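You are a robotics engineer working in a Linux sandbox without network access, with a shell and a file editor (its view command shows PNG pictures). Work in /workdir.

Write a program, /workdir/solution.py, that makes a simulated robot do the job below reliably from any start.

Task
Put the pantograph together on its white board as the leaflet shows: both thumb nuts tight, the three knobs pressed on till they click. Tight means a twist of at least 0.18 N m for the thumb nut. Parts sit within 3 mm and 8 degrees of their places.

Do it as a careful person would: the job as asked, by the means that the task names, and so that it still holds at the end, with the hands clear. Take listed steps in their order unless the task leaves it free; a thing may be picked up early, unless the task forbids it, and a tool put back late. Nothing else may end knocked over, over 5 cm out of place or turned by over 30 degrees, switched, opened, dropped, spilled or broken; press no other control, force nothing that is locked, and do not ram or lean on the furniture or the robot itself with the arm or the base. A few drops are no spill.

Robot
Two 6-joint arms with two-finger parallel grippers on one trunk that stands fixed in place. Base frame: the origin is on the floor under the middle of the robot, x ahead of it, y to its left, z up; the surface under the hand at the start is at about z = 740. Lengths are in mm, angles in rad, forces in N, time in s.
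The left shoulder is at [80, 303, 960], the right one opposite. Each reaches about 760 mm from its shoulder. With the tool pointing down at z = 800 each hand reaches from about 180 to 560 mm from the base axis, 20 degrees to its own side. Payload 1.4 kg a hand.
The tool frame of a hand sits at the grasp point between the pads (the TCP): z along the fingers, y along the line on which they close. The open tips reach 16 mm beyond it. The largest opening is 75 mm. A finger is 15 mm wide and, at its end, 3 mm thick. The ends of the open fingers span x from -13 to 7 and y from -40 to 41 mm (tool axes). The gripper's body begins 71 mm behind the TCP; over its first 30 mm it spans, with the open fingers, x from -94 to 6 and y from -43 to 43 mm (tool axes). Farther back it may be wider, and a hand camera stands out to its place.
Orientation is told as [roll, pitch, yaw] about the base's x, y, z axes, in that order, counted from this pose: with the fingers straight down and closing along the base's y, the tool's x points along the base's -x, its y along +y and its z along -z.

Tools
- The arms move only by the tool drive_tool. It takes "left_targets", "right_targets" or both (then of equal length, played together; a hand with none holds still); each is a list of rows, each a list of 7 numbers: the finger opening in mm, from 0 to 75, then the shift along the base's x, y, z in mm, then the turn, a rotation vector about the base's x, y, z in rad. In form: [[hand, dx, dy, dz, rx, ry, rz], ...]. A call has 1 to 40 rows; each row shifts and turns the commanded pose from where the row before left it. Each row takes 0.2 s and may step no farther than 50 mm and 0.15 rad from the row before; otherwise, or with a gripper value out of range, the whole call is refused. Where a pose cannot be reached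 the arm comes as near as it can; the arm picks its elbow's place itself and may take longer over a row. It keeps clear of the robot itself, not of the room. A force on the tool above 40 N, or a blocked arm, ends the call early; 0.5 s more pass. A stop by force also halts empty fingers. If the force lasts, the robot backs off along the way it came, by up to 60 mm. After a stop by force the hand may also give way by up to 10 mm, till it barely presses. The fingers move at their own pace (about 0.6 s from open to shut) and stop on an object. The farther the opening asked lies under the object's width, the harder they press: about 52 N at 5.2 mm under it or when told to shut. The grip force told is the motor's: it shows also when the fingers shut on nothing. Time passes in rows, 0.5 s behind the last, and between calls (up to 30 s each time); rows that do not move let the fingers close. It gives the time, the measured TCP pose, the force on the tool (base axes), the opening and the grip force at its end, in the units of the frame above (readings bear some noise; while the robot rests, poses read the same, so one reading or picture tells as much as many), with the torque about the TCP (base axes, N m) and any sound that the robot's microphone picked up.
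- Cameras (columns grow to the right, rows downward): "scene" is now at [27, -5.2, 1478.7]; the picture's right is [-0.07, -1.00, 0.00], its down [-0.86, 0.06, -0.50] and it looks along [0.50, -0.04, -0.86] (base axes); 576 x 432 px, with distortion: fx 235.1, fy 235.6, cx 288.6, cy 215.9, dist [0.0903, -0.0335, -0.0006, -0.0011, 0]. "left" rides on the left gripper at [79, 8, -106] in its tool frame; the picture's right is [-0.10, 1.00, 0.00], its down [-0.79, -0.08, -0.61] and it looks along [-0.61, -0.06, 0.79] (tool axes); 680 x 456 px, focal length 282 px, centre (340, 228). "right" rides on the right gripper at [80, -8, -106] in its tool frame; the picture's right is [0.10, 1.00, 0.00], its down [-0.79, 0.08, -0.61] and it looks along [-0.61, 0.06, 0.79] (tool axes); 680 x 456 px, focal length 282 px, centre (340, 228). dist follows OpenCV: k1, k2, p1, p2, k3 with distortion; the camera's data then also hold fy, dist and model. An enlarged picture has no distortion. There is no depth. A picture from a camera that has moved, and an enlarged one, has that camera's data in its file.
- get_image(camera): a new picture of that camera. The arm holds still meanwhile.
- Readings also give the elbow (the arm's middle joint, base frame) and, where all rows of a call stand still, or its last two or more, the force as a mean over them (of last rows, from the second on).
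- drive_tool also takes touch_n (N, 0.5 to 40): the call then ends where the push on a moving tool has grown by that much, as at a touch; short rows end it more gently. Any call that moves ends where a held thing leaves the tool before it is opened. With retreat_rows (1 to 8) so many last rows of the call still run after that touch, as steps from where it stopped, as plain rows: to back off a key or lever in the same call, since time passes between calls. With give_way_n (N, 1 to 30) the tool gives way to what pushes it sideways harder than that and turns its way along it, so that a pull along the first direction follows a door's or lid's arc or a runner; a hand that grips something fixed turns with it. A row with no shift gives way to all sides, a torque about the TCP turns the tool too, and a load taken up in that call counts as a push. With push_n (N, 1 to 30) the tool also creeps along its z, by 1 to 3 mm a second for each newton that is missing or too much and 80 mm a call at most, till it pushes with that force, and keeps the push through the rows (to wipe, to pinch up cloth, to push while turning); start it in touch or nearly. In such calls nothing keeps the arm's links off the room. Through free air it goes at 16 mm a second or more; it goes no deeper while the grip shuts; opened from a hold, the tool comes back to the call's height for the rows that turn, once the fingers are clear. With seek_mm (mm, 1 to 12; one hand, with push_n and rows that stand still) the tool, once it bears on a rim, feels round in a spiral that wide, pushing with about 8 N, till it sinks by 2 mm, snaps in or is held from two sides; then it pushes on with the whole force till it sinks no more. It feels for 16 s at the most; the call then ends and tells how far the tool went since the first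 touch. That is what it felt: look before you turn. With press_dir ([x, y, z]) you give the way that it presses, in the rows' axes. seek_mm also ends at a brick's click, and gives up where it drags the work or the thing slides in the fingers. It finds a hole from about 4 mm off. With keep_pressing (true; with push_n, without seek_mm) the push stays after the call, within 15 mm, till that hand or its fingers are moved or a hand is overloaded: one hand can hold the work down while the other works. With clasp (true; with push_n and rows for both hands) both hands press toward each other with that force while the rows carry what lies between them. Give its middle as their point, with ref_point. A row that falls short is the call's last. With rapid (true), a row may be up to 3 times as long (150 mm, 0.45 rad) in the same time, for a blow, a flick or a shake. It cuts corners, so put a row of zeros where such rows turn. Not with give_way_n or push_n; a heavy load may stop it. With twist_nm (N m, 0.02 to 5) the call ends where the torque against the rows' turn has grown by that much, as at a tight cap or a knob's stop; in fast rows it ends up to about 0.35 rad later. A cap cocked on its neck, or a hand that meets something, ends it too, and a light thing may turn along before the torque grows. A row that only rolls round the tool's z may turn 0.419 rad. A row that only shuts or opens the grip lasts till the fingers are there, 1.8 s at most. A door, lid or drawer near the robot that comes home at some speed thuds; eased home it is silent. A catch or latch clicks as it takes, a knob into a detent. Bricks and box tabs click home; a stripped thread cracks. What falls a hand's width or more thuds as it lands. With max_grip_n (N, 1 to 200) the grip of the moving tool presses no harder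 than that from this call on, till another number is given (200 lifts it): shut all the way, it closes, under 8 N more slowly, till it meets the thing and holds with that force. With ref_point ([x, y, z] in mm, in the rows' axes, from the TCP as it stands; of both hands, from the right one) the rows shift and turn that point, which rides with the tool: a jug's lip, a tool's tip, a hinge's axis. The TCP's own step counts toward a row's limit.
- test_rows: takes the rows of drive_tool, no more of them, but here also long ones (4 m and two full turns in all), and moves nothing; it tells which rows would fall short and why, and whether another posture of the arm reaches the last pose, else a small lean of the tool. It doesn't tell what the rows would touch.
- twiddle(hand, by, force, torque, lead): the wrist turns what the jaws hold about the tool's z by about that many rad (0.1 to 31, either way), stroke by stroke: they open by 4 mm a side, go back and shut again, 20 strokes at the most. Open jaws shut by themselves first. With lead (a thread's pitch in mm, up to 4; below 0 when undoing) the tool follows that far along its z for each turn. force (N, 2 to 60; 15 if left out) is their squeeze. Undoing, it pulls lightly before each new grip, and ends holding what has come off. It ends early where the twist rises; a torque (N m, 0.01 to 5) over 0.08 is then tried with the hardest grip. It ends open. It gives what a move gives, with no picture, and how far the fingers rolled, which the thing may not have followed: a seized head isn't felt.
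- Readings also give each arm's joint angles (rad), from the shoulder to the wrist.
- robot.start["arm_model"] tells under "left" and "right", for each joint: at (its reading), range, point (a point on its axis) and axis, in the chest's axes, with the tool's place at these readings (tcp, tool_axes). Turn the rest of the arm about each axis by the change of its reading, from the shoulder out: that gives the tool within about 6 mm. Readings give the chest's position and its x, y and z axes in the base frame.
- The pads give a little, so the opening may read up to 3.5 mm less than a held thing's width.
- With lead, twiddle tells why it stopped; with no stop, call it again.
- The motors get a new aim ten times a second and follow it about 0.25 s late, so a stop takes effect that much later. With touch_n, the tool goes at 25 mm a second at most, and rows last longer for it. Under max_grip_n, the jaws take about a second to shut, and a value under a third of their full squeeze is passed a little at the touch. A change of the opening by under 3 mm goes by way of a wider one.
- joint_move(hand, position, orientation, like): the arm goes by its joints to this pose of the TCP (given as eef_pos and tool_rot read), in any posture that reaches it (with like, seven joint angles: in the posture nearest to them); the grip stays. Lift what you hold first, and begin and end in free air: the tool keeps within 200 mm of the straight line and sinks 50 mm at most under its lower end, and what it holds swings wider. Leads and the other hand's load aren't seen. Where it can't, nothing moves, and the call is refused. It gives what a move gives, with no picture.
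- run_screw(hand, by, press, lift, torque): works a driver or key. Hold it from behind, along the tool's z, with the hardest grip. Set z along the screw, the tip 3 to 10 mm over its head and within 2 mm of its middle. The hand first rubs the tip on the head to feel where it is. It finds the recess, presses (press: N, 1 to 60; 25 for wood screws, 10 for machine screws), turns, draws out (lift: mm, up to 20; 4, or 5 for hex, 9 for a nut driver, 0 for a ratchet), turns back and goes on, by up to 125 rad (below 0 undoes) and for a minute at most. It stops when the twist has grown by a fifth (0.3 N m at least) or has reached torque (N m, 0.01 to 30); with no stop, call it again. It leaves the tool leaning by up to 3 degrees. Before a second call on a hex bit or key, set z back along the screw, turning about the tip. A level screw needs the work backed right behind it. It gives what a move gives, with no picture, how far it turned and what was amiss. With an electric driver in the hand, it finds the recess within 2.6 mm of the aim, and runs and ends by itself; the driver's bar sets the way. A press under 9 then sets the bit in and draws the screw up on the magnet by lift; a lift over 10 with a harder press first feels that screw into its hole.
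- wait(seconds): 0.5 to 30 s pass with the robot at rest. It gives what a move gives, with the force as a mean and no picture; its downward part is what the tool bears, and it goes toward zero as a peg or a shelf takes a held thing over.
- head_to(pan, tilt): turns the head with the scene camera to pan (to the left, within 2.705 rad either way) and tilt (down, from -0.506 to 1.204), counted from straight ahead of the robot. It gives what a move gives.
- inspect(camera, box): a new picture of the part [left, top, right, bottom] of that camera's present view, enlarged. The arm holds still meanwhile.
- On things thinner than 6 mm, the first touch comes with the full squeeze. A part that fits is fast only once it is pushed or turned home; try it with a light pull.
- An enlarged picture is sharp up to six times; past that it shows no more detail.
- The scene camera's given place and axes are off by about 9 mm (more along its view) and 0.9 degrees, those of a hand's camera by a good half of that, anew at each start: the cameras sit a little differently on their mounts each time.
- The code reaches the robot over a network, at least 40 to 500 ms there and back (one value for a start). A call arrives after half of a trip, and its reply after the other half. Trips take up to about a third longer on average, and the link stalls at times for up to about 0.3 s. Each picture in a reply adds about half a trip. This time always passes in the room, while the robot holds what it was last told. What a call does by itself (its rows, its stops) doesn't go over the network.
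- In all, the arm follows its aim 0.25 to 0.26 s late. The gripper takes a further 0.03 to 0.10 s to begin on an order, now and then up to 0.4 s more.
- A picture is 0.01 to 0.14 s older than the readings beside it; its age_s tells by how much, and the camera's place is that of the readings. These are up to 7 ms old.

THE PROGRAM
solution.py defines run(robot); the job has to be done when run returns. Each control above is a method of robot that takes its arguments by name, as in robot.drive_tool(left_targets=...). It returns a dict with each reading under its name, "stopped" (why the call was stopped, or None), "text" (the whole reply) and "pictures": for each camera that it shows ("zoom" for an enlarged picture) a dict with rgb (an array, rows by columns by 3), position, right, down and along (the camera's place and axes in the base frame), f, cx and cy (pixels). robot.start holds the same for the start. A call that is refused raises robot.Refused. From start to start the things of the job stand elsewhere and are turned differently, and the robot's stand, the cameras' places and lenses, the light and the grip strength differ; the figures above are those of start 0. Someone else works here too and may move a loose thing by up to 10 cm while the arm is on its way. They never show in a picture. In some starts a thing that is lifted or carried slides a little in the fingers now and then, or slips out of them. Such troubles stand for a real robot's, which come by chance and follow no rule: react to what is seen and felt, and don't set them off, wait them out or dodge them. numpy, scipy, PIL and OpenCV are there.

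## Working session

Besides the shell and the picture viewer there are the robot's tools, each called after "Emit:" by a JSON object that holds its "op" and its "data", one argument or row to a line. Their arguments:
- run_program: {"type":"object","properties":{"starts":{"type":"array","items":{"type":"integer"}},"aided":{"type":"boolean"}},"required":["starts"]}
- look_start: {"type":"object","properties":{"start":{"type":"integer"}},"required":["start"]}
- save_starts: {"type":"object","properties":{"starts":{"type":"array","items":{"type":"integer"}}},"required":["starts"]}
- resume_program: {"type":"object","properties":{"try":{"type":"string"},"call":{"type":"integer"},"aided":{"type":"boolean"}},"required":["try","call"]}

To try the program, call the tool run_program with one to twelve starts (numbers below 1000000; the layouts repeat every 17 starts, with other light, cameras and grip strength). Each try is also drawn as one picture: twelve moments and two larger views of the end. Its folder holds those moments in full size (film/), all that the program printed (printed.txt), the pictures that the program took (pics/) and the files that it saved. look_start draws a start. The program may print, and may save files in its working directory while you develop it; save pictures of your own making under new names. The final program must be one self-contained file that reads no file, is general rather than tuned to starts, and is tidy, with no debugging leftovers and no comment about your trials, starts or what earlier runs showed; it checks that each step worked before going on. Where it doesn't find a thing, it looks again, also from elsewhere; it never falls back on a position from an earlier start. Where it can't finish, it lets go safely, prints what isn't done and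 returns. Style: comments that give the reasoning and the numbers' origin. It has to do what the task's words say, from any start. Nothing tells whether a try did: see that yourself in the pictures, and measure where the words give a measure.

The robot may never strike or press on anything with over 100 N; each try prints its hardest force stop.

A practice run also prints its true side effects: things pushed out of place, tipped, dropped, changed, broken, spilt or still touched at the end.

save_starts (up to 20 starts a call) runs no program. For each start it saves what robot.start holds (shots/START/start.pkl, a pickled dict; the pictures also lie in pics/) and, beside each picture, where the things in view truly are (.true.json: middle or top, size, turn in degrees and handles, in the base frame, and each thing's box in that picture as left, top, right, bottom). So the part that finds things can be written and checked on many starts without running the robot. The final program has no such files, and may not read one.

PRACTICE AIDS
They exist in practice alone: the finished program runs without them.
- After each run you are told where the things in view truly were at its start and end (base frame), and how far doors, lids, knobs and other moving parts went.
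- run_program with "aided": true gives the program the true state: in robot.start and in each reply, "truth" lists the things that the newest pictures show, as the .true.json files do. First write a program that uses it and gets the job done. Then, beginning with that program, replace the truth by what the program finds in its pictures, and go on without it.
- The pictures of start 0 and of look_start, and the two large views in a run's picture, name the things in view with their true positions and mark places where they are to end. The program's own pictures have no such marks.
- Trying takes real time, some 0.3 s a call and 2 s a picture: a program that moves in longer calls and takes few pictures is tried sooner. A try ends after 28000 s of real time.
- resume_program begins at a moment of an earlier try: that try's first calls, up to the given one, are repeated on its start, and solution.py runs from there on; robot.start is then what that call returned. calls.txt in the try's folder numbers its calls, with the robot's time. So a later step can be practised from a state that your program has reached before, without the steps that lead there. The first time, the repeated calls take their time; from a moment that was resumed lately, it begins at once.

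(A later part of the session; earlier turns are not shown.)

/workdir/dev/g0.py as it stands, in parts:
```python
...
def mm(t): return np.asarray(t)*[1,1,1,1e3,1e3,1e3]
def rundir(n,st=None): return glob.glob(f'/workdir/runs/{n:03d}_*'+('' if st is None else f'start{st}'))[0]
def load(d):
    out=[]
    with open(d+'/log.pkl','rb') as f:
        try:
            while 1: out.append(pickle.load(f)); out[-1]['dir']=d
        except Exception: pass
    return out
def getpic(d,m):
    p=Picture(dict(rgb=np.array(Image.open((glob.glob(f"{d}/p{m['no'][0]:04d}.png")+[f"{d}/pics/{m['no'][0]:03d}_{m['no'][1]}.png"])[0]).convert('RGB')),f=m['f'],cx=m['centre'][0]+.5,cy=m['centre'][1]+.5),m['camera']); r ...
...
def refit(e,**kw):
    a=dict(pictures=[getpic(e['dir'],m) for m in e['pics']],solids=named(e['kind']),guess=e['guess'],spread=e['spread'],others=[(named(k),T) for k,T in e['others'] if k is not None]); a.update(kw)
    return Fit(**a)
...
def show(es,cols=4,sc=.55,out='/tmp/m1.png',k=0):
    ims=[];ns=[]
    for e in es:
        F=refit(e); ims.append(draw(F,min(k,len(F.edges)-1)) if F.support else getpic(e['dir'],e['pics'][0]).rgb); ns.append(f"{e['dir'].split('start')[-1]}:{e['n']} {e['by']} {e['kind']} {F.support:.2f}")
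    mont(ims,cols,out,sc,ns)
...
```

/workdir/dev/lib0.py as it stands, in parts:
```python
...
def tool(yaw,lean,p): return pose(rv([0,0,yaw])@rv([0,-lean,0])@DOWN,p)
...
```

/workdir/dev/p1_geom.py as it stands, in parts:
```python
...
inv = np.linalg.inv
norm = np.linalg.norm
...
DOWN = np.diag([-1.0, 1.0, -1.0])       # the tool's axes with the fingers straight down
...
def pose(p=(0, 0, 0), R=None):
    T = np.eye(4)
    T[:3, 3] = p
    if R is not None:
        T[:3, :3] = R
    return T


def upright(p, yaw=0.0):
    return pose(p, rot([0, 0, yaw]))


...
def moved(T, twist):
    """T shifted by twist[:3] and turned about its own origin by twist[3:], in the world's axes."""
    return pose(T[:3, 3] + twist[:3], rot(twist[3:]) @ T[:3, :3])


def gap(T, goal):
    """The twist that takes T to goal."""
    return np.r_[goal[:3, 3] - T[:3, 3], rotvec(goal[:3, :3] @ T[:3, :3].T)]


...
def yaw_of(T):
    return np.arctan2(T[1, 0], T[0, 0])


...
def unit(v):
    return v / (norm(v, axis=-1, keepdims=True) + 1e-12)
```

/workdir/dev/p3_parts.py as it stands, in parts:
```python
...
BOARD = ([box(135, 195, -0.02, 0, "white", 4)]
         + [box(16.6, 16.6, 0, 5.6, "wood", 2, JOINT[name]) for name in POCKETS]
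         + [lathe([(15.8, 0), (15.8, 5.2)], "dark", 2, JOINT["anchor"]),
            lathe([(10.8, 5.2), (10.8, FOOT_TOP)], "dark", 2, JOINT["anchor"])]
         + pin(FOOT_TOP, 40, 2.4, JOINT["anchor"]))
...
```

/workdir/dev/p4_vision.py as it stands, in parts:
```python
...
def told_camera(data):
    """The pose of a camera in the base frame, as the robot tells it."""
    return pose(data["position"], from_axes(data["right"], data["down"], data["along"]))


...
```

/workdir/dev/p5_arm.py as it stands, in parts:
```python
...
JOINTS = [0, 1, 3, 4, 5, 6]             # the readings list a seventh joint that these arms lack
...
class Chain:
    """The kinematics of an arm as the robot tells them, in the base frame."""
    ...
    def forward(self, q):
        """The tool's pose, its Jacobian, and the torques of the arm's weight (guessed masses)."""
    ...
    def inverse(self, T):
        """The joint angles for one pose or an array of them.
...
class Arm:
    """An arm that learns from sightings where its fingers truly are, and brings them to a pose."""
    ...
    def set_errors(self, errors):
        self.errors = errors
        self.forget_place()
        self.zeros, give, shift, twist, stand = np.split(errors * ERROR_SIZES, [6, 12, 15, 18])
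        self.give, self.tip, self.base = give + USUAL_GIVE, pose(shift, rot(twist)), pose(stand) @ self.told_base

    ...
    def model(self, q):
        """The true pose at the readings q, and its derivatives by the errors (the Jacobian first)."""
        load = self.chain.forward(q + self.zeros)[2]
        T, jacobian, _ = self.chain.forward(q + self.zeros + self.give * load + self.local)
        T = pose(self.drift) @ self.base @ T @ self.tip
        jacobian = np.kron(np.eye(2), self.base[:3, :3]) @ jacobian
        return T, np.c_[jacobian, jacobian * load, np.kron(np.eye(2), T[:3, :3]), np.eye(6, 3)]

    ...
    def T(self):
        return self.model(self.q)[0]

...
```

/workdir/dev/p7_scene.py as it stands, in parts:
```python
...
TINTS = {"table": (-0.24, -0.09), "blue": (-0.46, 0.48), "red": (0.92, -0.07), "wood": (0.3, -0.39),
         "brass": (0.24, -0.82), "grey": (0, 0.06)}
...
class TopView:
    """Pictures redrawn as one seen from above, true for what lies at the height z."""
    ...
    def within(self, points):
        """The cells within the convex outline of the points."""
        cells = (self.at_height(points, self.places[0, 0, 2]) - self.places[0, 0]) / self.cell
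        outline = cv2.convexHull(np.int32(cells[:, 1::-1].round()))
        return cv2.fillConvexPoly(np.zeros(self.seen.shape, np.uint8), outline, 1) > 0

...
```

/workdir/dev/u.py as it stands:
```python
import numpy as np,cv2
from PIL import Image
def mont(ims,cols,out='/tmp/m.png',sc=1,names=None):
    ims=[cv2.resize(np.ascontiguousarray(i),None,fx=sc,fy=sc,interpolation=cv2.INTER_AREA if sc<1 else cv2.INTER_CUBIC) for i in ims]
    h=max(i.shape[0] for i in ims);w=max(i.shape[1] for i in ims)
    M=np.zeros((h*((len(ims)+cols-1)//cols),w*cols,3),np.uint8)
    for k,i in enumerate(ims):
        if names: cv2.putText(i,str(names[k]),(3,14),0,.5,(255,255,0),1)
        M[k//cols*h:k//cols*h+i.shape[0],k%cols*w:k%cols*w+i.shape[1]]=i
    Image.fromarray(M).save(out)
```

```bash
cd /workdir/dev; cat > t.py <<'E'
from g0 import *
np.set_printoptions(formatter={'float':lambda x:f'{x:5.1f}'})
for st,a,b in[(16,529,542),(16,632,645),(10,243,253),(10,833,843),(12,272,283)]:
    D=pickle.load(open(rundir(17,st)+'/drives.pkl','rb')); print('--',st)
    D=[e for e in D if a<=e['n']<=b]; goal=[e['goal'] for e in D if e['by']=='lower'][-1]
    for e in D: print(e['n'],e['by'][:3],gap(goal,e['T'])[:3],'q-aim',((e['q']-e['aim'])*1e3).round().astype(int),'dq',((e['q']-e['q0'])*1e3).round().astype(int))
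E
python3 t.py
```

```text
-- 16
530 set [  1.7   2.1  16.3] q-aim [1 0 1 1 2 2] dq [ 3 -3  2  2  2  2]
533 low [  2.4   1.5  13.3] q-aim [  0 -14  -1  -3   0  -1] dq [-2 10  0 -5 -2 -2]
534 low [  1.8   0.8  10.1] q-aim [  0 -15  -1  -3   2   1] dq [0 7 0 0 2 2]
535 low [  1.6   0.6   8.1] q-aim [  0 -17  -1  -5   2   1] dq [ 0  5  0 -2  0  0]
536 low [  0.5   0.1   5.0] q-aim [  0 -19  -2  -7   0   1] dq [ 0  6  0  2 -2  0]
537 low [  1.5   3.0   5.7] q-aim [  4 -23  -7  -7   2   1] dq [  4   5   0 -18   2   0]
538 low [  1.7   1.1   4.1] q-aim [  0 -25  -6 -49   0   1] dq [-4  2  2  0 -2  0]
539 low [  2.8   1.6   5.8] q-aim [  0 -17  -5  -5   2   1] dq [ 0 -2  0 -5  2  0]
540 low [  1.7   1.9   4.6] q-aim [  2 -20  -6 -18   2   1] dq [2 2 0 2 0 0]
541 low [  2.4   2.1   4.8] q-aim [  0 -28 -10 -32  -2   1] dq [-2  1  0 -4 -4  0]
542 low [  2.3   1.6   4.5] q-aim [  0 -35 -15 -55   0   1] dq [0 0 1 0 2 0]
-- 16
633 set [  2.9   2.2  16.4] q-aim [ 0  2 -4  4  1  1] dq [  0  12   9 -30   0  -3]
636 low [  1.6   2.2  14.0] q-aim [  2 -17  -3   4   1   0] dq [0 5 0 0 0 0]
637 low [  0.5   0.8   8.6] q-aim [  2 -13  -1   2   3   0] dq [ 0 11  2 -2  2  0]
638 low [ -0.3   1.4   6.0] q-aim [  4 -14  -3   2   3   0] dq [ 2  7 -2  0  0  0]
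639 low [ -0.6   0.4   4.1] q-aim [  2 -17  -1   1   1   0] dq [-2  3  2 -1 -2  0]
640 low [  0.8   2.3   3.3] q-aim [  4 -19  -7   2   3   0] dq [  2   9   0 -20   2   0]
641 low [  2.4   2.9   3.4] q-aim [  2 -23 -11 -23   1   1] dq [ -2   4   0 -12  -2   1]
642 low [  2.4   2.4   3.1] q-aim [  2 -11  -8  -5   3   0] dq [ 0  0  0  2  2 -1]
643 low [  2.7   2.6   3.4] q-aim [  2 -18  -8  -6   3   0] dq [ 0  0  0 -2  0  0]
644 low [  2.6   3.0   3.3] q-aim [  2 -24 -13 -30   1   0] dq [ 0  1  0 -2 -2  0]
645 low [  1.6   3.4   2.8] q-aim [  4 -32 -16 -51   1   1] dq [ 2  0  2 -1  0  1]
-- 10
243 set [  3.1  -2.0  41.0] q-aim [-1  1 -1  0  1  1] dq [-2  1 -2  0  2  0]
246 low [  2.7  -1.8  39.9] q-aim [ -1 -19  -1  -1   1  -1] dq [ 0  2  0 -1 -2 -2]
247 low [  1.5  -2.0  37.2] q-aim [  1 -23   1  -3   1   1] dq [ 2  5  2 -2  0  2]
248 low [ -1.5   0.7  29.5] q-aim [  1 -15   3  -1   0  -1] dq [ 0 16  4  2  0 -2]
249 low [  0.7   0.6  29.5] q-aim [ -3 -21  -6  10  -1   1] dq [-4  0  0 -7 -2  2]
250 low [ -1.8   0.9  23.6] q-aim [  1 -19  -1   2   0   1] dq [ 4 10  7 -7  2  0]
251 low [  0.9  -0.4  14.2] q-aim [ -1 -20 -12  18   1   1] dq [ -2  16  12 -39   0   0]
252 low [  0.9  -0.8  13.9] q-aim [ -1 -37 -12  18  -2   1] dq [ 0 -2  5 -7 -2  0]
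253 low [  0.3  -1.0  13.0] q-aim [  1 -45 -17  17   0   1] dq [2 2 0 0 2 0]
-- 10
833 set [  3.2   1.7  25.4] q-aim [ 0 -4  0  3 -1 -2] dq [-2 -9  3  9 -5 -7]
836 low [  1.9   1.4  19.4] q-aim [ 0 -9 -3  3 -2 -2] dq [ 2 23  0 -7  0  0]
837 low [  0.5   1.4  16.6] q-aim [  2 -12  -3   6  -2  -2] dq [2 7 0 3 0 0]
838 low [  0.5   0.6  14.6] q-aim [  0 -13  -3   3  -2  -2] dq [-2  8  0 -3  0  0]
839 low [  0.1  -0.0  11.8] q-aim [ -2 -13  -3  -1  -4  -2] dq [-2 11  0 -4 -2  0]
840 low [  2.7   1.5  11.8] q-aim [ -2 -18 -14  10  -4  -2] dq [  0  16   0 -29   0   0]
841 low [  2.5   1.8  10.8] q-aim [  0 -20 -15 -30  -2  -3] dq [  2   7   4 -14   2  -1]
842 low [  3.6   2.8  11.1] q-aim [  0 -18 -11  -1  -4  -2] dq [  0   7   2 -18  -2   1]
843 low [  5.0   3.3  11.2] q-aim [  0 -20 -13 -31  -2  -3] dq [  0   8   1 -17   2  -1]
-- 12
272 set [  1.7  -2.5  40.3] q-aim [ 2  0  6 -5  4  0] dq [  4   2   9 -12   2  -3]
275 low [  1.4  -2.1  38.5] q-aim [  0 -21   5  -4  -1  -1] dq [-2  4  0  1 -2 -2]
276 low [ -0.6  -1.4  33.5] q-aim [  2 -15   3  -2  -3   1] dq [ 2 15 -2  2 -2  2]
277 low [ -0.3  -0.5  30.9] q-aim [  0 -17   3  -4  -3  -1] dq [-2  7  0 -2  0 -2]
278 low [ -1.2   0.6  27.6] q-aim [  0 -14   0   0  -3  -1] dq [ 0 11 -3  4  0  0]
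279 low [  0.1  -1.8  26.5] q-aim [  2 -14  -9   5  -1   1] dq [  2   1   3 -16   2   2]
280 low [ -0.3  -1.4  25.3] q-aim [  2 -16  -7   3  -1   1] dq [ 0  2  2 -2  0  0]
281 low [  0.1  -1.8  15.6] q-aim [  2 -18 -18  24  -1   1] dq [  0  21   9 -29   0   0]
282 low [ -0.4  -1.7  11.8] q-aim [  2 -34 -11  18  -3   1] dq [  0   2  14 -21  -2   0]
283 low [ -0.4  -1.7  10.2] q-aim [  2 -41 -14  14  -3   1] dq [ 0  3  2 -5  0  0]
```

```bash
cd /workdir/dev; cat > t.py <<'E'
from g0 import *
np.set_printoptions(formatter={'float':lambda x:f'{x:6.2f}'})
for st,n in[(16,536),(10,839),(10,249)]:
    e=[e for e in pickle.load(open(rundir(17,st)+'/drives.pkl','rb')) if e['n']==n][0]
    J=e['J']; r=unit(np.r_[J[1,0],-J[0,0],0]); t=np.cross([0,0,1],r); R=np.array([r,t,[0,0,1]])
    print(e['q'],e['load']); print((R@J[:3]).round().astype(int))
print(R@J[3:])
L=load(rundir(17,16)); C=Chain(L[0]['start'],'right'); print(C.points,C.tool[:3,3])
c=[e for e in L if e['what']=='call' and 528<=e['n']<=560 and e['name']=='drive_tool']
for e in c[:14]:
    q=np.array(e['r']['right_joint angles'])[JOINTS]; print(e['n'],(q*1000).round().astype(int),np.array(e['r']['right_eef_pos'])-C.forward(q)[0][:3,3])
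Q=np.array([np.array(e['r']['right_joint angles'])[JOINTS] for e in L if e['what']=='call' and e['name']=='drive_tool'])
for j in range(6):
    ps=np.linspace(.0011,.004,20000); m=abs(np.exp(2j*np.pi*np.unique(Q[:,j])[None]/ps[:,None]).mean(1)); print(j,ps[m.argmax()],m.max())
E
python3 t.py
```

```text
[  0.68   0.50   2.15  -0.48   1.56   0.04] [  0.00   8.65   4.71   1.29   0.00  -0.00]
[[   0 -134 -367 -180    1    0]
 [ 480    0    1    0 -166   44]
 [   0 -460 -335 -166   -1    0]]
[  0.53   0.06   2.77  -0.63   1.55   0.05] [  0.00   4.39   3.93   1.27   0.01  -0.00]
[[   0 -122 -385 -171    0    1]
 [ 340    0   -1    0 -166   44]
 [   0 -320 -308 -174    0    0]]
[  0.71   0.75   1.43   0.73   1.55   0.01] [  0.00  10.82   5.19   0.45   0.01  -0.00]
[[   0  144  335  244    0   -1]
 [ 445    0    1    0 -166   44]
 [   0 -425 -243   -8   -1    0]]
[[  0.00   0.00   0.00   0.00  -0.98   0.21]
 [  0.00  -1.00  -1.00  -1.00  -0.00   0.00]
 [ -1.00   0.00   0.00   0.00   0.21   0.98]]
[[ 60.20 -300.00 919.00]
 [ 75.80 -312.50 959.90]
 [ 92.40 -325.80 1223.00]
 [288.10 -482.60 1249.30]
 [319.60 -507.90 1175.70]
 [288.80 -483.70 1140.00]] [244.90 -485.70 1009.00]
530 [ 684  468 2147 -478 1564   37] [  0.31   0.13   0.75]
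533 [ 682  478 2147 -483 1562   35] [  0.08   0.10   0.09]
534 [ 682  485 2147 -483 1564   37] [ -0.04   0.40   0.40]
535 [ 682  490 2147 -485 1564   37] [ -0.74   0.37   0.10]
536 [ 682  496 2147 -483 1562   37] [ -0.09   0.09   0.48]
537 [ 686  501 2147 -501 1564   37] [ -0.13  -0.20  -0.63]
538 [ 682  503 2149 -501 1562   37] [ -0.42   0.67   0.70]
539 [ 682  501 2149 -506 1564   37] [ -0.58   0.34  -0.03]
540 [ 684  503 2149 -504 1564   37] [  0.20   0.25   0.47]
541 [ 682  504 2149 -508 1560   37] [ -0.33   0.15  -0.17]
542 [ 682  504 2150 -508 1562   37] [ -0.36   0.93  -0.12]
545 [ 681  506 2147 -506 1555   35] [  0.04   0.49   0.23]
546 [ 681  504 2147 -508 1557   35] [ -0.03  -0.32   0.23]
547 [ 684  504 2147 -508 1559   37] [  0.06  -0.28  -0.57]
0 0.0023419870993549676 0.5458706174020795
1 0.00234155207760388 0.5292384022013206
2 0.0023416970848542428 0.5354718816857087
3 0.0023418420921046054 0.5365750631717149
4 0.0017449922496124808 0.5253613224850738
5 0.0023416970848542428 0.5425827377063727
```

```bash
cd /workdir/dev; cat > t.py <<'E'
from g0 import *
np.set_printoptions(formatter={'float':lambda x:f'{x:7.1f}'})
L=load(rundir(17,16)); C=Chain(L[0]['start'],'right')
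def P(r,s='right'): return pose(r[s+'_eef_pos'],Rotation.from_euler('xyz',r[s+'_tool_rot']).as_matrix()@DOWN)
mount=inv(P(L[0]['start']))@told_camera(L[0]['start']['pictures']['right'])
c=[e for e in L if e['what']=='call' and 529<=e['n']<=546]
for e in c:
    if e['name']=='drive_tool':
        q=np.array(e['r']['right_joint angles'])[JOINTS]; print(e['n'],(q*1000).round().astype(int),C.inverse(P(e['r']))*1e3)
    else:
        p=list(e['r']['pictures'].values())[0]; print(e['n'],e['name'].ljust(31),C.inverse(told_camera(p)@inv(mount))*1e3,p['position'],[k for k in e['r'] if 'right' in k])
print(p)
for e in c[:9]:
    if e['name']=='drive_tool': print(e['r']['left_joint angles'],e['r']['left_eef_pos'],e['r']['left_tool_rot'])
E
python3 t.py
```

```text
529 inspect                         [  679.2   474.8  2143.7  -484.6  1561.4    36.3] [  343.5   -73.8   837.3] []
530 [ 684  468 2147 -478 1564   37] [  683.8   466.8  2146.5  -478.0  1564.0    36.4]
531 get_image                       [  682.6   470.5  2145.7  -483.7  1564.0    37.0] [  342.5   -73.1   838.3] []
532 inspect                         [  682.6   470.5  2145.8  -483.8  1564.1    37.1] [  342.5   -73.1   838.3] []
533 [ 682  478 2147 -483 1562   35] [  681.6   478.1  2147.1  -483.9  1560.9    35.5]
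534 [ 682  485 2147 -483 1564   37] [  682.5   484.6  2147.2  -484.5  1563.4    36.3]
535 [ 682  490 2147 -485 1564   37] [  682.9   488.8  2148.2  -484.7  1561.9    35.7]
536 [ 682  496 2147 -483 1562   37] [  682.0   494.6  2147.4  -482.7  1560.9    35.6]
537 [ 686  501 2147 -501 1564   37] [  686.0   502.1  2146.4  -499.2  1564.6    37.2]
538 [ 682  503 2149 -501 1562   37] [  683.2   501.3  2149.7  -501.8  1560.9    36.8]
539 [ 682  501 2149 -506 1564   37] [  682.5   500.5  2149.9  -506.1  1561.5    36.1]
540 [ 684  503 2149 -504 1564   37] [  683.6   502.7  2149.8  -507.2  1562.4    36.8]
541 [ 682  504 2149 -508 1560   37] [  683.0   504.1  2149.7  -508.5  1560.9    36.5]
542 [ 682  504 2150 -508 1562   37] [  683.9   505.1  2147.6  -505.5  1562.2    38.2]
543 get_image                       [  681.6   508.6  2147.8  -511.8  1561.3    38.2] [  342.0   -73.6   826.1] []
544 inspect                         [  681.6   508.6  2147.8  -511.8  1561.3    38.2] [  342.0   -73.6   826.1] []
545 [ 681  506 2147 -506 1555   35] [  681.9   506.2  2145.2  -504.3  1555.9    36.0]
546 [ 681  504 2147 -508 1557   35] [  680.4   502.7  2147.8  -507.3  1556.8    35.0]
{'position': array([  342.0,   -73.6,   826.1]), 'right': array([   -0.7,     0.7,    -0.0]), 'down': array([   -0.1,    -0.0,     1.0]), 'along': array([    0.7,     0.7,     0.1]), 'f': 1163.4, 'cx': 309.1, 'cy': 298.1, 'age_s': 0.035, 'no': (544, 'zoom')}
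[-1.037, 0.309, 0.0, 1.682, 1.169, 1.562, -0.014] [213.2, 557.3, 926.7] [-0.009, 0.021, 1.023]
[-1.037, 0.309, 0.0, 1.684, 1.169, 1.562, -0.014] [213.2, 557.3, 926.8] [-0.009, 0.021, 1.023]
[-1.037, 0.309, 0.0, 1.684, 1.169, 1.562, -0.014] [213.2, 557.3, 926.8] [-0.009, 0.019, 1.023]
[-1.037, 0.309, 0.0, 1.684, 1.169, 1.562, -0.014] [213.2, 557.3, 926.8] [-0.009, 0.019, 1.023]
[-1.037, 0.309, 0.0, 1.684, 1.169, 1.562, -0.014] [213.2, 557.3, 926.8] [-0.009, 0.019, 1.023]
[-1.037, 0.307, 0.0, 1.684, 1.169, 1.562, -0.014] [213.2, 557.3, 926.8] [-0.009, 0.019, 1.023]
```

```bash
cd /workdir/dev; cat > t.py <<'E'
from g0 import *
np.set_printoptions(formatter={'float':lambda x:f'{x:6.2f}'})
def P(r,s): return pose(r[s+'_eef_pos'],Rotation.from_euler('xyz',r[s+'_tool_rot']).as_matrix()@DOWN)
def rs(x): x=np.array(x); return 1.48*np.median(abs(x-np.median(x,0)),0)
for st in (16,5,12):
  L=load(rundir(17,st))
  for s in('right',):
    C=Chain(L[0]['start'],s); R=[];last=None;cam=None
    for e in L:
        if e['what']=='call' and e['name']=='drive_tool': last=e['r']
        if e['what']=='call' and e['name']=='get_image' and s in e['r']['pictures']: cam=told_camera(e['r']['pictures'][s])
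        if e['what']=='learn' and e['side']==s: R.append((np.array(last[s+'_joint angles'])[JOINTS],P(last,s),cam,e))
    R=R[7:]
    ms=[inv(p)@c for q,p,c,e in R]; M=moved(ms[0],np.mean([gap(ms[0],m) for m in ms],0))
    q=np.array([r[0] for r in R]); qp=np.array([C.inverse(r[1]) for r in R]); qc=np.array([C.inverse(r[2]@inv(M)) for r in R])
    print(st,s,len(R),'q-eef',np.std(q-qp,0)*1e3,'\n   q-cam',np.std(q-qc,0)*1e3,'\n   eef-cam',np.std(qp-qc,0)*1e3,'cart',mm(np.std([gap(r[1]@M,r[2]) for r in R],0)))
    class Rb: start=L[0]['start']
    A=Arm(Rb,s); A.told_base=R[-1][3]['base']; A.set_errors(R[-1][3]['errors'])
    for nm,Q in(('q',q),('eef',qp),('cam',qc),('q+eef',(q+qp)/2)):
        res=np.array([gap(A.model(x)[0],r[3]['seen']) for x,r in zip(Q,R)])
        near=abs(np.diff(q,axis=0)).max(1)<.05
        print('   ',nm,mm(rs(res)),'succ',near.sum(),mm(rs(np.diff(res,axis=0)[near]))/1.414)
E
python3 t.py
```

```text
16 right 59 q-eef [  0.67   1.03   1.80   1.64   1.07   0.83] 
   q-cam [  1.00   1.88   4.21   2.70   0.94   0.87] 
   eef-cam [  0.84   2.04   4.50   2.78   1.15   0.94] cart [  0.44   0.24   0.34   0.74   0.64   0.92]
    q [  0.63   0.74   1.43   2.04   1.96   6.04] succ 31 [  0.34   0.39   0.50   1.12   1.04   1.06]
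    eef [  0.55   0.65   1.32   2.27   2.24   5.71] succ 31 [  0.29   0.29   0.23   0.79   1.05   1.02]
    cam [  0.61   0.70   1.32   1.64   2.40   5.23] succ 31 [  0.31   0.27   0.31   0.56   0.56   0.84]
    q+eef [  0.54   0.73   1.30   1.93   2.20   5.92] succ 31 [  0.27   0.25   0.37   0.83   0.94   0.87]
5 right 51 q-eef [  0.65   1.01   1.59   1.55   0.96   0.76] 
   q-cam [  1.10   2.51   4.53   2.57   0.66   0.72] 
   eef-cam [  0.98   2.48   4.71   2.78   0.86   0.78] cart [  0.53   0.29   0.24   0.70   0.73   0.77]
    q [  0.49   0.80   0.85   2.20   1.57   2.70] succ 22 [  0.37   0.41   0.51   0.85   0.86   1.31]
    eef [  0.44   0.64   1.01   2.35   1.74   2.92] succ 22 [  0.21   0.33   0.31   0.62   1.11   0.71]
    cam [  0.47   0.43   0.92   2.23   1.38   2.82] succ 22 [  0.24   0.16   0.29   0.53   0.36   0.54]
    q+eef [  0.43   0.82   0.93   2.27   1.70   2.66] succ 22 [  0.28   0.29   0.29   0.77   0.66   0.88]
12 right 51 q-eef [  0.70   0.95   1.80   1.38   0.84   0.97] 
   q-cam [  0.93   2.12   3.15   1.83   0.66   0.98] 
   eef-cam [  0.88   2.27   3.95   2.53   0.72   1.07] cart [  0.25   0.40   0.18   0.81   0.89   0.79]
    q [  0.89   0.43   0.58   1.73   1.67   2.25] succ 22 [  0.46   0.29   0.44   1.50   0.95   1.17]
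    eef [  0.79   0.32   0.56   1.24   1.70   2.20] succ 22 [  0.24   0.21   0.20   0.65   0.84   1.15]
    cam [  0.64   0.58   0.59   2.03   1.27   1.82] succ 22 [  0.29   0.34   0.24   0.22   0.38   0.47]
    q+eef [  0.65   0.32   0.58   1.70   1.64   2.06] succ 22 [  0.34   0.25   0.27   0.81   0.76   1.11]
```

```bash
cd /workdir/runs; awk '/STATE 5/,0' 017_start8/log.txt | grep -v "seat\|measure" | cut -c1-150 | head -9; for s in 0 7; do grep cand 017_start$s/log.txt | head -10 | cut -c1-260; done; cd ../dev; cat > t.py <<'E'
from g0 import *
d=rundir(17,8); fs=sorted(glob.glob(d+'/film/*')); print([os.path.basename(f) for f in fs])
ims=[np.array(Image.open(f).convert('RGB')) for f in (fs[-4],fs[-1],d+'/p0269.png')]
ims=[cv2.resize(i,(600,400)) for i in ims]
mont(ims,3,'/tmp/m.png',.85)
E
python3 t.py
```

```text
[237 418s] STATE 5
[237 418s] PLAN short bar (near, right) left [ 62.8 298.6  -2.2] [-40.8 -38.9  20. ] 0.07 [1.9 0.2] [1.1 0.3]
[240 425s] sight short bar 0.91 378 [-2.2  1.7 -1.5  0.   2.  -3.9]
[243 429s] sight short bar 0.91 368 [-0.6 -0.3 -0.1 -0.3  4.6  2.4]
[247 435s] at grasp [ 0.5 -0.3 -0.8 -1.5 -4.5 -1.1]
[252 445s] aside [  7.7  -1.1   8.7   7.2 -23.1  -2.4]
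[258 460s] aside [  8.1  -1.4  -0.9  -1.4 -14.4 -10.2]
[264 474s] aside [  6.5  -1.8   0.6  -8.4 -16.7 -19.8]
[270 489s] aside [  6.6  -1.3   0.4  -5.6 -19.5 -16.2]
[13 8s]    cand long bar [(0.62, 63.0, 299.0, -3.0), (0.76, 45.0, 401.0, -3.0), (0.67, -24.0, 442.0, -2.0)]
[13 8s]    cand short bar [(0.71, 54.0, 350.0, -2.0), (0.6, 123.0, 309.0, -2.0), (0.63, 3.0, 288.0, -2.0)]
[13 8s]    cand holder block [(0.89, 127.0, -328.0, -14.0), (0.89, 128.0, -328.0, -14.0)]
[13 8s]    cand lead holder [(0.8, 128.0, -328.0, -8.0)]
[13 8s]    cand pivot foot [(0.95, -105.0, -413.0, -14.0), (0.93, 2.0, -347.0, -14.0)]
[13 8s]    cand threaded foot [(0.73, -113.0, -358.0, -14.0), (0.74, 37.0, -293.0, -14.0)]
[13 8s]    cand pivot knob [(0.9, -155.0, -227.0, -14.0), (0.97, -46.0, -298.0, -14.0)]
[13 8s]    cand thumb nut [(0.8, -37.0, -402.0, -14.0), (0.79, 236.0, -361.0, -14.0)]
[13 8s]    cand anchor knob [(0.97, -53.0, -347.0, -14.0)]
[13 8s]    cand ring weight [(0.96, -145.0, -296.0, -14.0)]
[13 9s]    cand long bar [(0.98, 3.0, 272.0, -2.0), (0.98, 23.0, 374.0, -2.0), (0.71, -47.0, 334.0, -2.0), (0.71, -28.0, 437.0, -2.0), (0.63, 148.0, 252.0, -14.0), (0.51, -134.0, 297.0, -2.0), (0.47, 97.0, 316.0, -14.0)]
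[13 9s]    cand short bar [(0.97, 13.0, 323.0, -2.0), (0.96, 32.0, 425.0, -2.0)]
[13 9s]    cand holder block [(0.91, 76.0, -409.0, -14.0)]
[13 9s]    cand lead holder [(0.82, 76.0, -409.0, -8.0)]
[13 9s]    cand pivot foot [(0.98, -4.0, -467.0, -14.0), (0.97, 154.0, -398.0, -14.0)]
[13 9s]    cand threaded foot [(0.82, 182.0, -214.0, -14.0), (0.85, -118.0, -420.0, -14.0)]
[13 9s]    cand pivot knob [(0.98, -16.0, -313.0, -14.0), (0.93, 231.0, -184.0, -14.0)]
[13 9s]    cand thumb nut [(0.8, -111.0, -255.0, -14.0), (0.75, 182.0, -164.0, -14.0)]
[13 9s]    cand anchor knob [(0.9, 74.0, -303.0, -14.0)]
[13 9s]    cand ring weight []
['00_0s.png', '01_29s.png', '02_59s.png', '03_97s.png', '04_127s.png', '05_162s.png', '06_209s.png', '07_265s.png', '08_329s.png', '09_445s.png', '10_553s.png', '11_656s.png']
```

View /tmp/m.png

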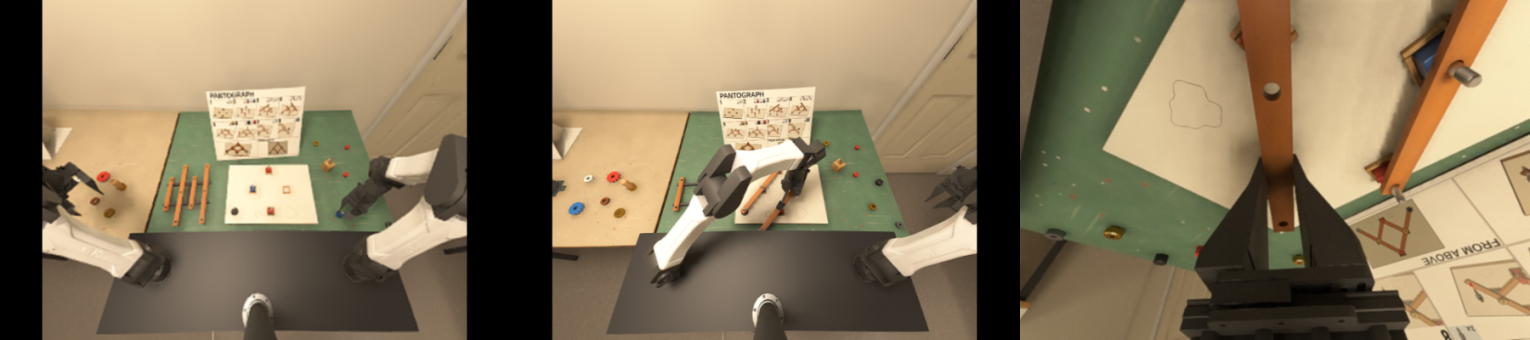

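```bash
cd /workdir/dev; cat > t.py <<'E'
from g0 import *
es=[]
for st in (0,8,14):
    L=load(rundir(17,st)); F=[e for e in L if e['what']=='fit' and e['n']<=13]
    print(st,[(e['kind'],round(e['support'],2),mm(e['doubt'])) for e in F if e['kind']=='BOARD'], mm(gap(np.eye(4),max([e for e in F if e['kind']=='BOARD'],key=lambda e:e['support'])['T'])))
    B=sorted([e for e in F if e['kind']=='long bar'],key=lambda e:-e['support'])[:3]
    for e in B: 
        f=refit(e,spread=[4,4,2,.005,.005,.02]); print('  ',e['T'][:3,3],round(e['support'],2),e['count'],'->',f.T[:3,3],round(f.support,2),[len(x.points) for x in f.edges],[round(refit(e,pictures=[getpic(e['dir'],m)]).support,2) for m in e['pics']])
    es+=B[:2]
show(es,3,.85)
E
python3 t.py
```

```text
0 [('BOARD', np.float64(0.92), array([0.1, 0. , 0.2, 0.9, 0.7, 0.4])), ('BOARD', np.float64(0.55), array([0.1, 0.1, 0.2, 1. , 0.7, 0.5]))] [456.7 -48.5   3.2  14.1  -8.6  12.7]
   [ 45.2 401.1  -2.5] 0.76 610 -> [ 46.5 402.1  -4.5] 0.76 [330, 280] [np.float64(0.61), np.float64(0.89), 0.0, 0.0]
   [-24.3 441.8  -2.3] 0.67 582 -> [-22.6 443.1  -4.6] 0.67 [409, 174] [np.float64(0.54), np.float64(0.97), 0.0, 0.0]
   [-16.2 448.1 -13.7] 0.63 583 -> [-18.3 446.9 -11.8] 0.66 [409, 174] [np.float64(0.47), np.float64(0.97), 0.0, 0.0]
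8 [('BOARD', np.float64(0.92), array([0.1, 0. , 0.2, 1. , 0.9, 0.4])), ('BOARD', np.float64(0.54), array([0.1, 0.1, 0.2, 1.2, 0.9, 0.5]))] [340.4 -67.5 -10.2  -0.3   9.    4.6]
   [ -3.5 399.6  -2.4] 0.95 598 -> [ -2.9 400.2  -3.7] 0.97 [395, 203] [np.float64(0.93), np.float64(0.98), 0.0, 0.0]
   [-67.3 448.4  -2.3] 0.83 429 -> [-66.5 449.2  -3.9] 0.67 [409, 121] [np.float64(0.57), np.float64(0.99), 0.0, 0.0]
   [  1.6 404.5 -12.9] 0.82 600 -> [ -1.  402.2  -8.1] 0.97 [395, 202] [np.float64(0.81), np.float64(0.91), 0.0, 0.0]
14 [('BOARD', np.float64(0.91), array([0.1, 0. , 0.2, 1. , 0.8, 0.4])), ('BOARD', np.float64(0.54), array([0.1, 0.1, 0.2, 1.2, 0.9, 0.5]))] [356.  -50.7   3.6  10.8 -15.7  -3.2]
   [ 15.2 406.1  -2.5] 0.95 606 -> [ 15.9 406.9  -4.1] 0.94 [362, 244] [np.float64(0.92), np.float64(0.98), 0.0, 0.0]
   [ 20.2 411.3 -13.2] 0.79 612 -> [ 17.9 408.9  -8.4] 0.93 [362, 243] [np.float64(0.74), np.float64(0.88), 0.0, 0.0]
   [ 34.2 303.6  -2.4] 0.65 590 -> [ 35.2 304.3  -4.4] 0.64 [328, 262] [np.float64(0.61), np.float64(0.69), 0.0, 0.0]
```

View /tmp/m1.png

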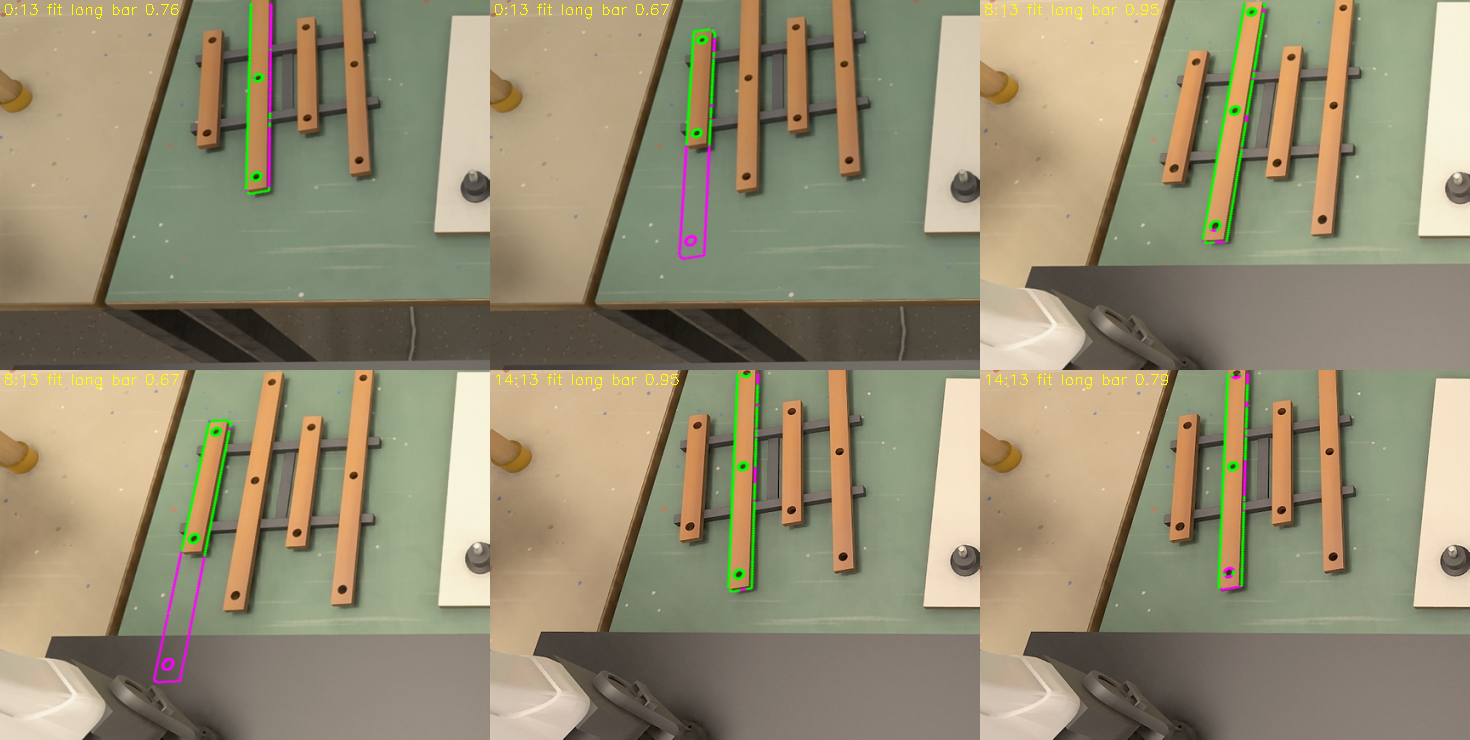

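```bash
cd /workdir/dev; cat > sv.py <<'E'
from g0 import *
import g0
def head_of(L):
    """Head and the tiles of each survey, from a log"""
    calls={e['n']:e for e in L if e['what']=='call'}; d=L[0]['dir']
    F=max([e for e in L if e['what']=='fit' and e['kind']=='BOARD' and e['n']<12],key=lambda e:e['support'])
    cam=inv(F['T'])@F['pics'][0]['camera']; base=inv(upright([*F['guess'][:2,3],754],yaw_of(F['T'])))
    ns=[n for n,e in calls.items() if e['name']=='inspect' and e['args']['camera']=='scene']
    def pic(n):
        p=calls[n]['r']['pictures']['zoom']; return getpic(d,dict(no=p['no'],f=p['f'],centre=np.array([p['cx'],p['cy']])-.5,camera=cam))
    return base,pic,ns,calls
E
cat > t.py <<'E'
from sv import *
g0.say=lambda *a:None
ims=[]
for st,n0 in ((7,8),(9,None),(11,None)):
    L=load(rundir(17,st)); base,pic,ns,calls=head_of(L); n0=n0 or ns[-9]
    P=[pic(n) for n in range(n0,n0+6)]
    top=TopView(P,0,(-240,-560),(340,560),2)
    colour = top.colour - np.percentile(top.colour[top.within(BOARD[0].points)], 65, axis=0)
    tint = colour[..., ::2] - colour[..., 1:2]
    nearest = norm(tint[:, :, None] - np.array(list(TINTS.values())), axis=-1).argmin(-1)
    nearest[(nearest==5)&(colour[...,1]>-.45)]=6
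    pal=np.uint8([(0,120,60),(0,0,255),(255,0,0),(255,150,50),(255,255,0),(90,90,90),(255,255,255)])
    if st==7:
        ims+=[P[0].rgb,pal[nearest][::-1,::-1]]; i,j=(-4+240)//2,(-231+560)//2; print(colour[i-4:i+5:2,j-4:j+5:2,1]*10,tint[i+3,j]*10)
    else: ims.append(P[1].rgb)
mont(ims,2,'/tmp/m.png',1)
E
python3 t.py
```

```text
[[ -3.7  -3.5  -3.5  -3.5  -3.4]
 [ -3.6  -3.5  -9.5 -11.3  -3.4]
 [ -3.6  -3.5 -13.2 -14.3  -3.5]
 [ -3.6  -3.7  -3.9  -3.5  -3.5]
 [ -5.7  -5.   -5.1  -4.9  -4.8]] [-0.   0.7]
```

View /tmp/m.png

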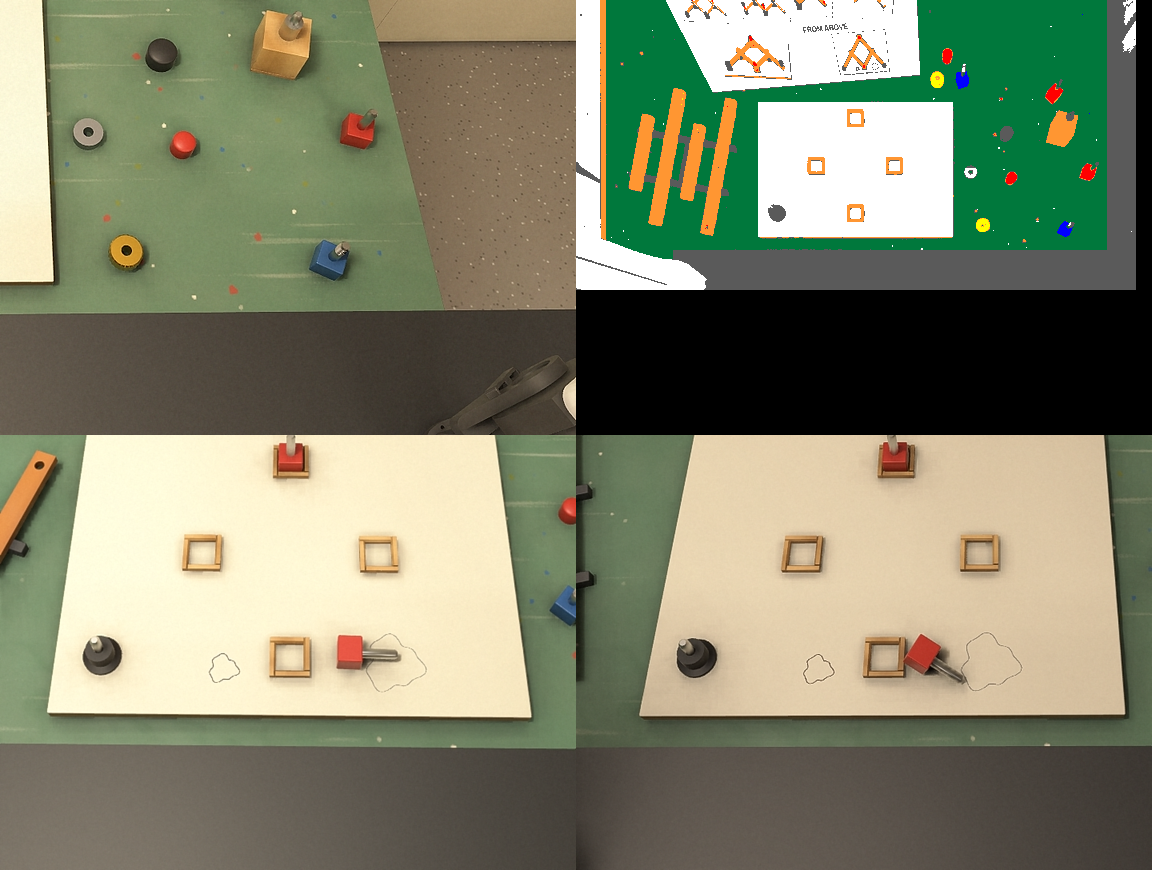

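```bash
cd /workdir/dev; mkdir -p v17; cp p*.py v17/; cat > t.py <<'E'
from g0 import *
X=[]
for st in (0,1,5,10,12,16):
    for e in pickle.load(open(rundir(17,st)+'/drives.pkl','rb')):
        if e['by']=='lower' and e['by2']=='pick': X.append((e['load'][1],(e['aim']-e['q'])[1]*1e3,(e['q']-e['q0'])[1]*1e3,st,e['side']=='left'))
X=np.array(X)
for lo,hi in((0,5),(5,7),(7,9),(9,11),(11,16)):
    for nm,m in(('moved',X[:,2]>3),('stuck',X[:,2]<=3)):
        x=X[m&(X[:,0]>=lo)&(X[:,0]<hi),1]
        if len(x): print(lo,hi,nm,len(x),np.percentile(x,[5,25,50,75,95,100]))
for st in (0,1,5,10,12,16):
    print(st,[np.median((X[:,1]/(7+1.1*X[:,0]))[(X[:,3]==st)&(X[:,4]==l)&(X[:,2]>3)]).round(2).item() for l in(0,1)],end=' ')
E
python3 t.py; echo; cd ../runs; for s in 0 1 5 6 7 8 9 10 11 12 14 16; do python3 - $s <<'E'
import sys,re
for l in open(f'017_start{sys.argv[1]}/log.txt'):
    if ' measure ' in l:
        v=[float(x) for x in re.findall(r'\[([^\]]*)\]',l)[2].split()]; s=max(float(x) for x in re.findall(r'\[([^\]]*)\]',l)[1].split(','))
        if abs(v[0])>2.5 or abs(v[2])>2.8 or s<.6: print(sys.argv[1],l.strip())
E
done
```

```text
0 5 moved 6 [ 3.3  5.1  6.6  9.  10.4 10.7]
5 7 moved 62 [ 7.4  9.8 12.1 13.9 17.6 18.4]
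7 9 moved 90 [ 8.9 12.2 13.3 15.5 17.6 20.8]
7 9 stuck 5 [10.8 11.8 12.  14.5 16.  16.4]
9 11 moved 80 [12.4 14.8 17.1 19.1 21.2 25.4]
9 11 stuck 9 [15.8 16.6 17.6 19.7 20.9 21.6]
11 16 moved 88 [12.2 16.4 18.6 21.2 25.4 32.1]
11 16 stuck 6 [14.  16.9 19.4 20.3 21.8 22.3]
0 [0.88, 0.83] 1 [0.81, 0.99] 5 [0.87, 0.95] 10 [0.88, 0.92] 12 [0.87, 0.87] 16 [0.85, 0.88] 
0 [336 617s] measure [0.74, 0.58] 214 [-4.  -0.   1.2 -0.7 -8.5  1.1] 18.7
0 [340 621s] measure [0.83] 300 [ 3.9  0.  -1.3  1.  -5.5 -1.1] 18.7
6 [688 1244s] measure [0.55, 0.57] 288 [ 0.3  0.1  1.4 16.1 24.  -3.8] 25.7
7 [409 687s] measure [0.91] 384 [ 1.1 -0.   3.1 -1.4 44.9  0.3] 25.5
7 [759 1344s] measure [0.52, 0.54] 296 [ 0.3  0.1  1.5  1.1 19.3 -0.5] 25.8
10 [255 476s] measure [0.73, 0.64] 228 [-2.7 -0.1  1.   0.8 -0.1  0.9] 18.9
10 [271 502s] measure [0.82] 302 [  3.6   0.1  -1.4  -0.3 -18.7  -3. ] 18.9
16 [144 297s] measure [0.92] 334 [ 1.8  0.3 -2.9  3.1 77.4 10.4] 7.0
16 [526 968s] measure [0.88] 354 [-2.1  0.6  4.  -0.4 28.1  0.3] 25.4
```

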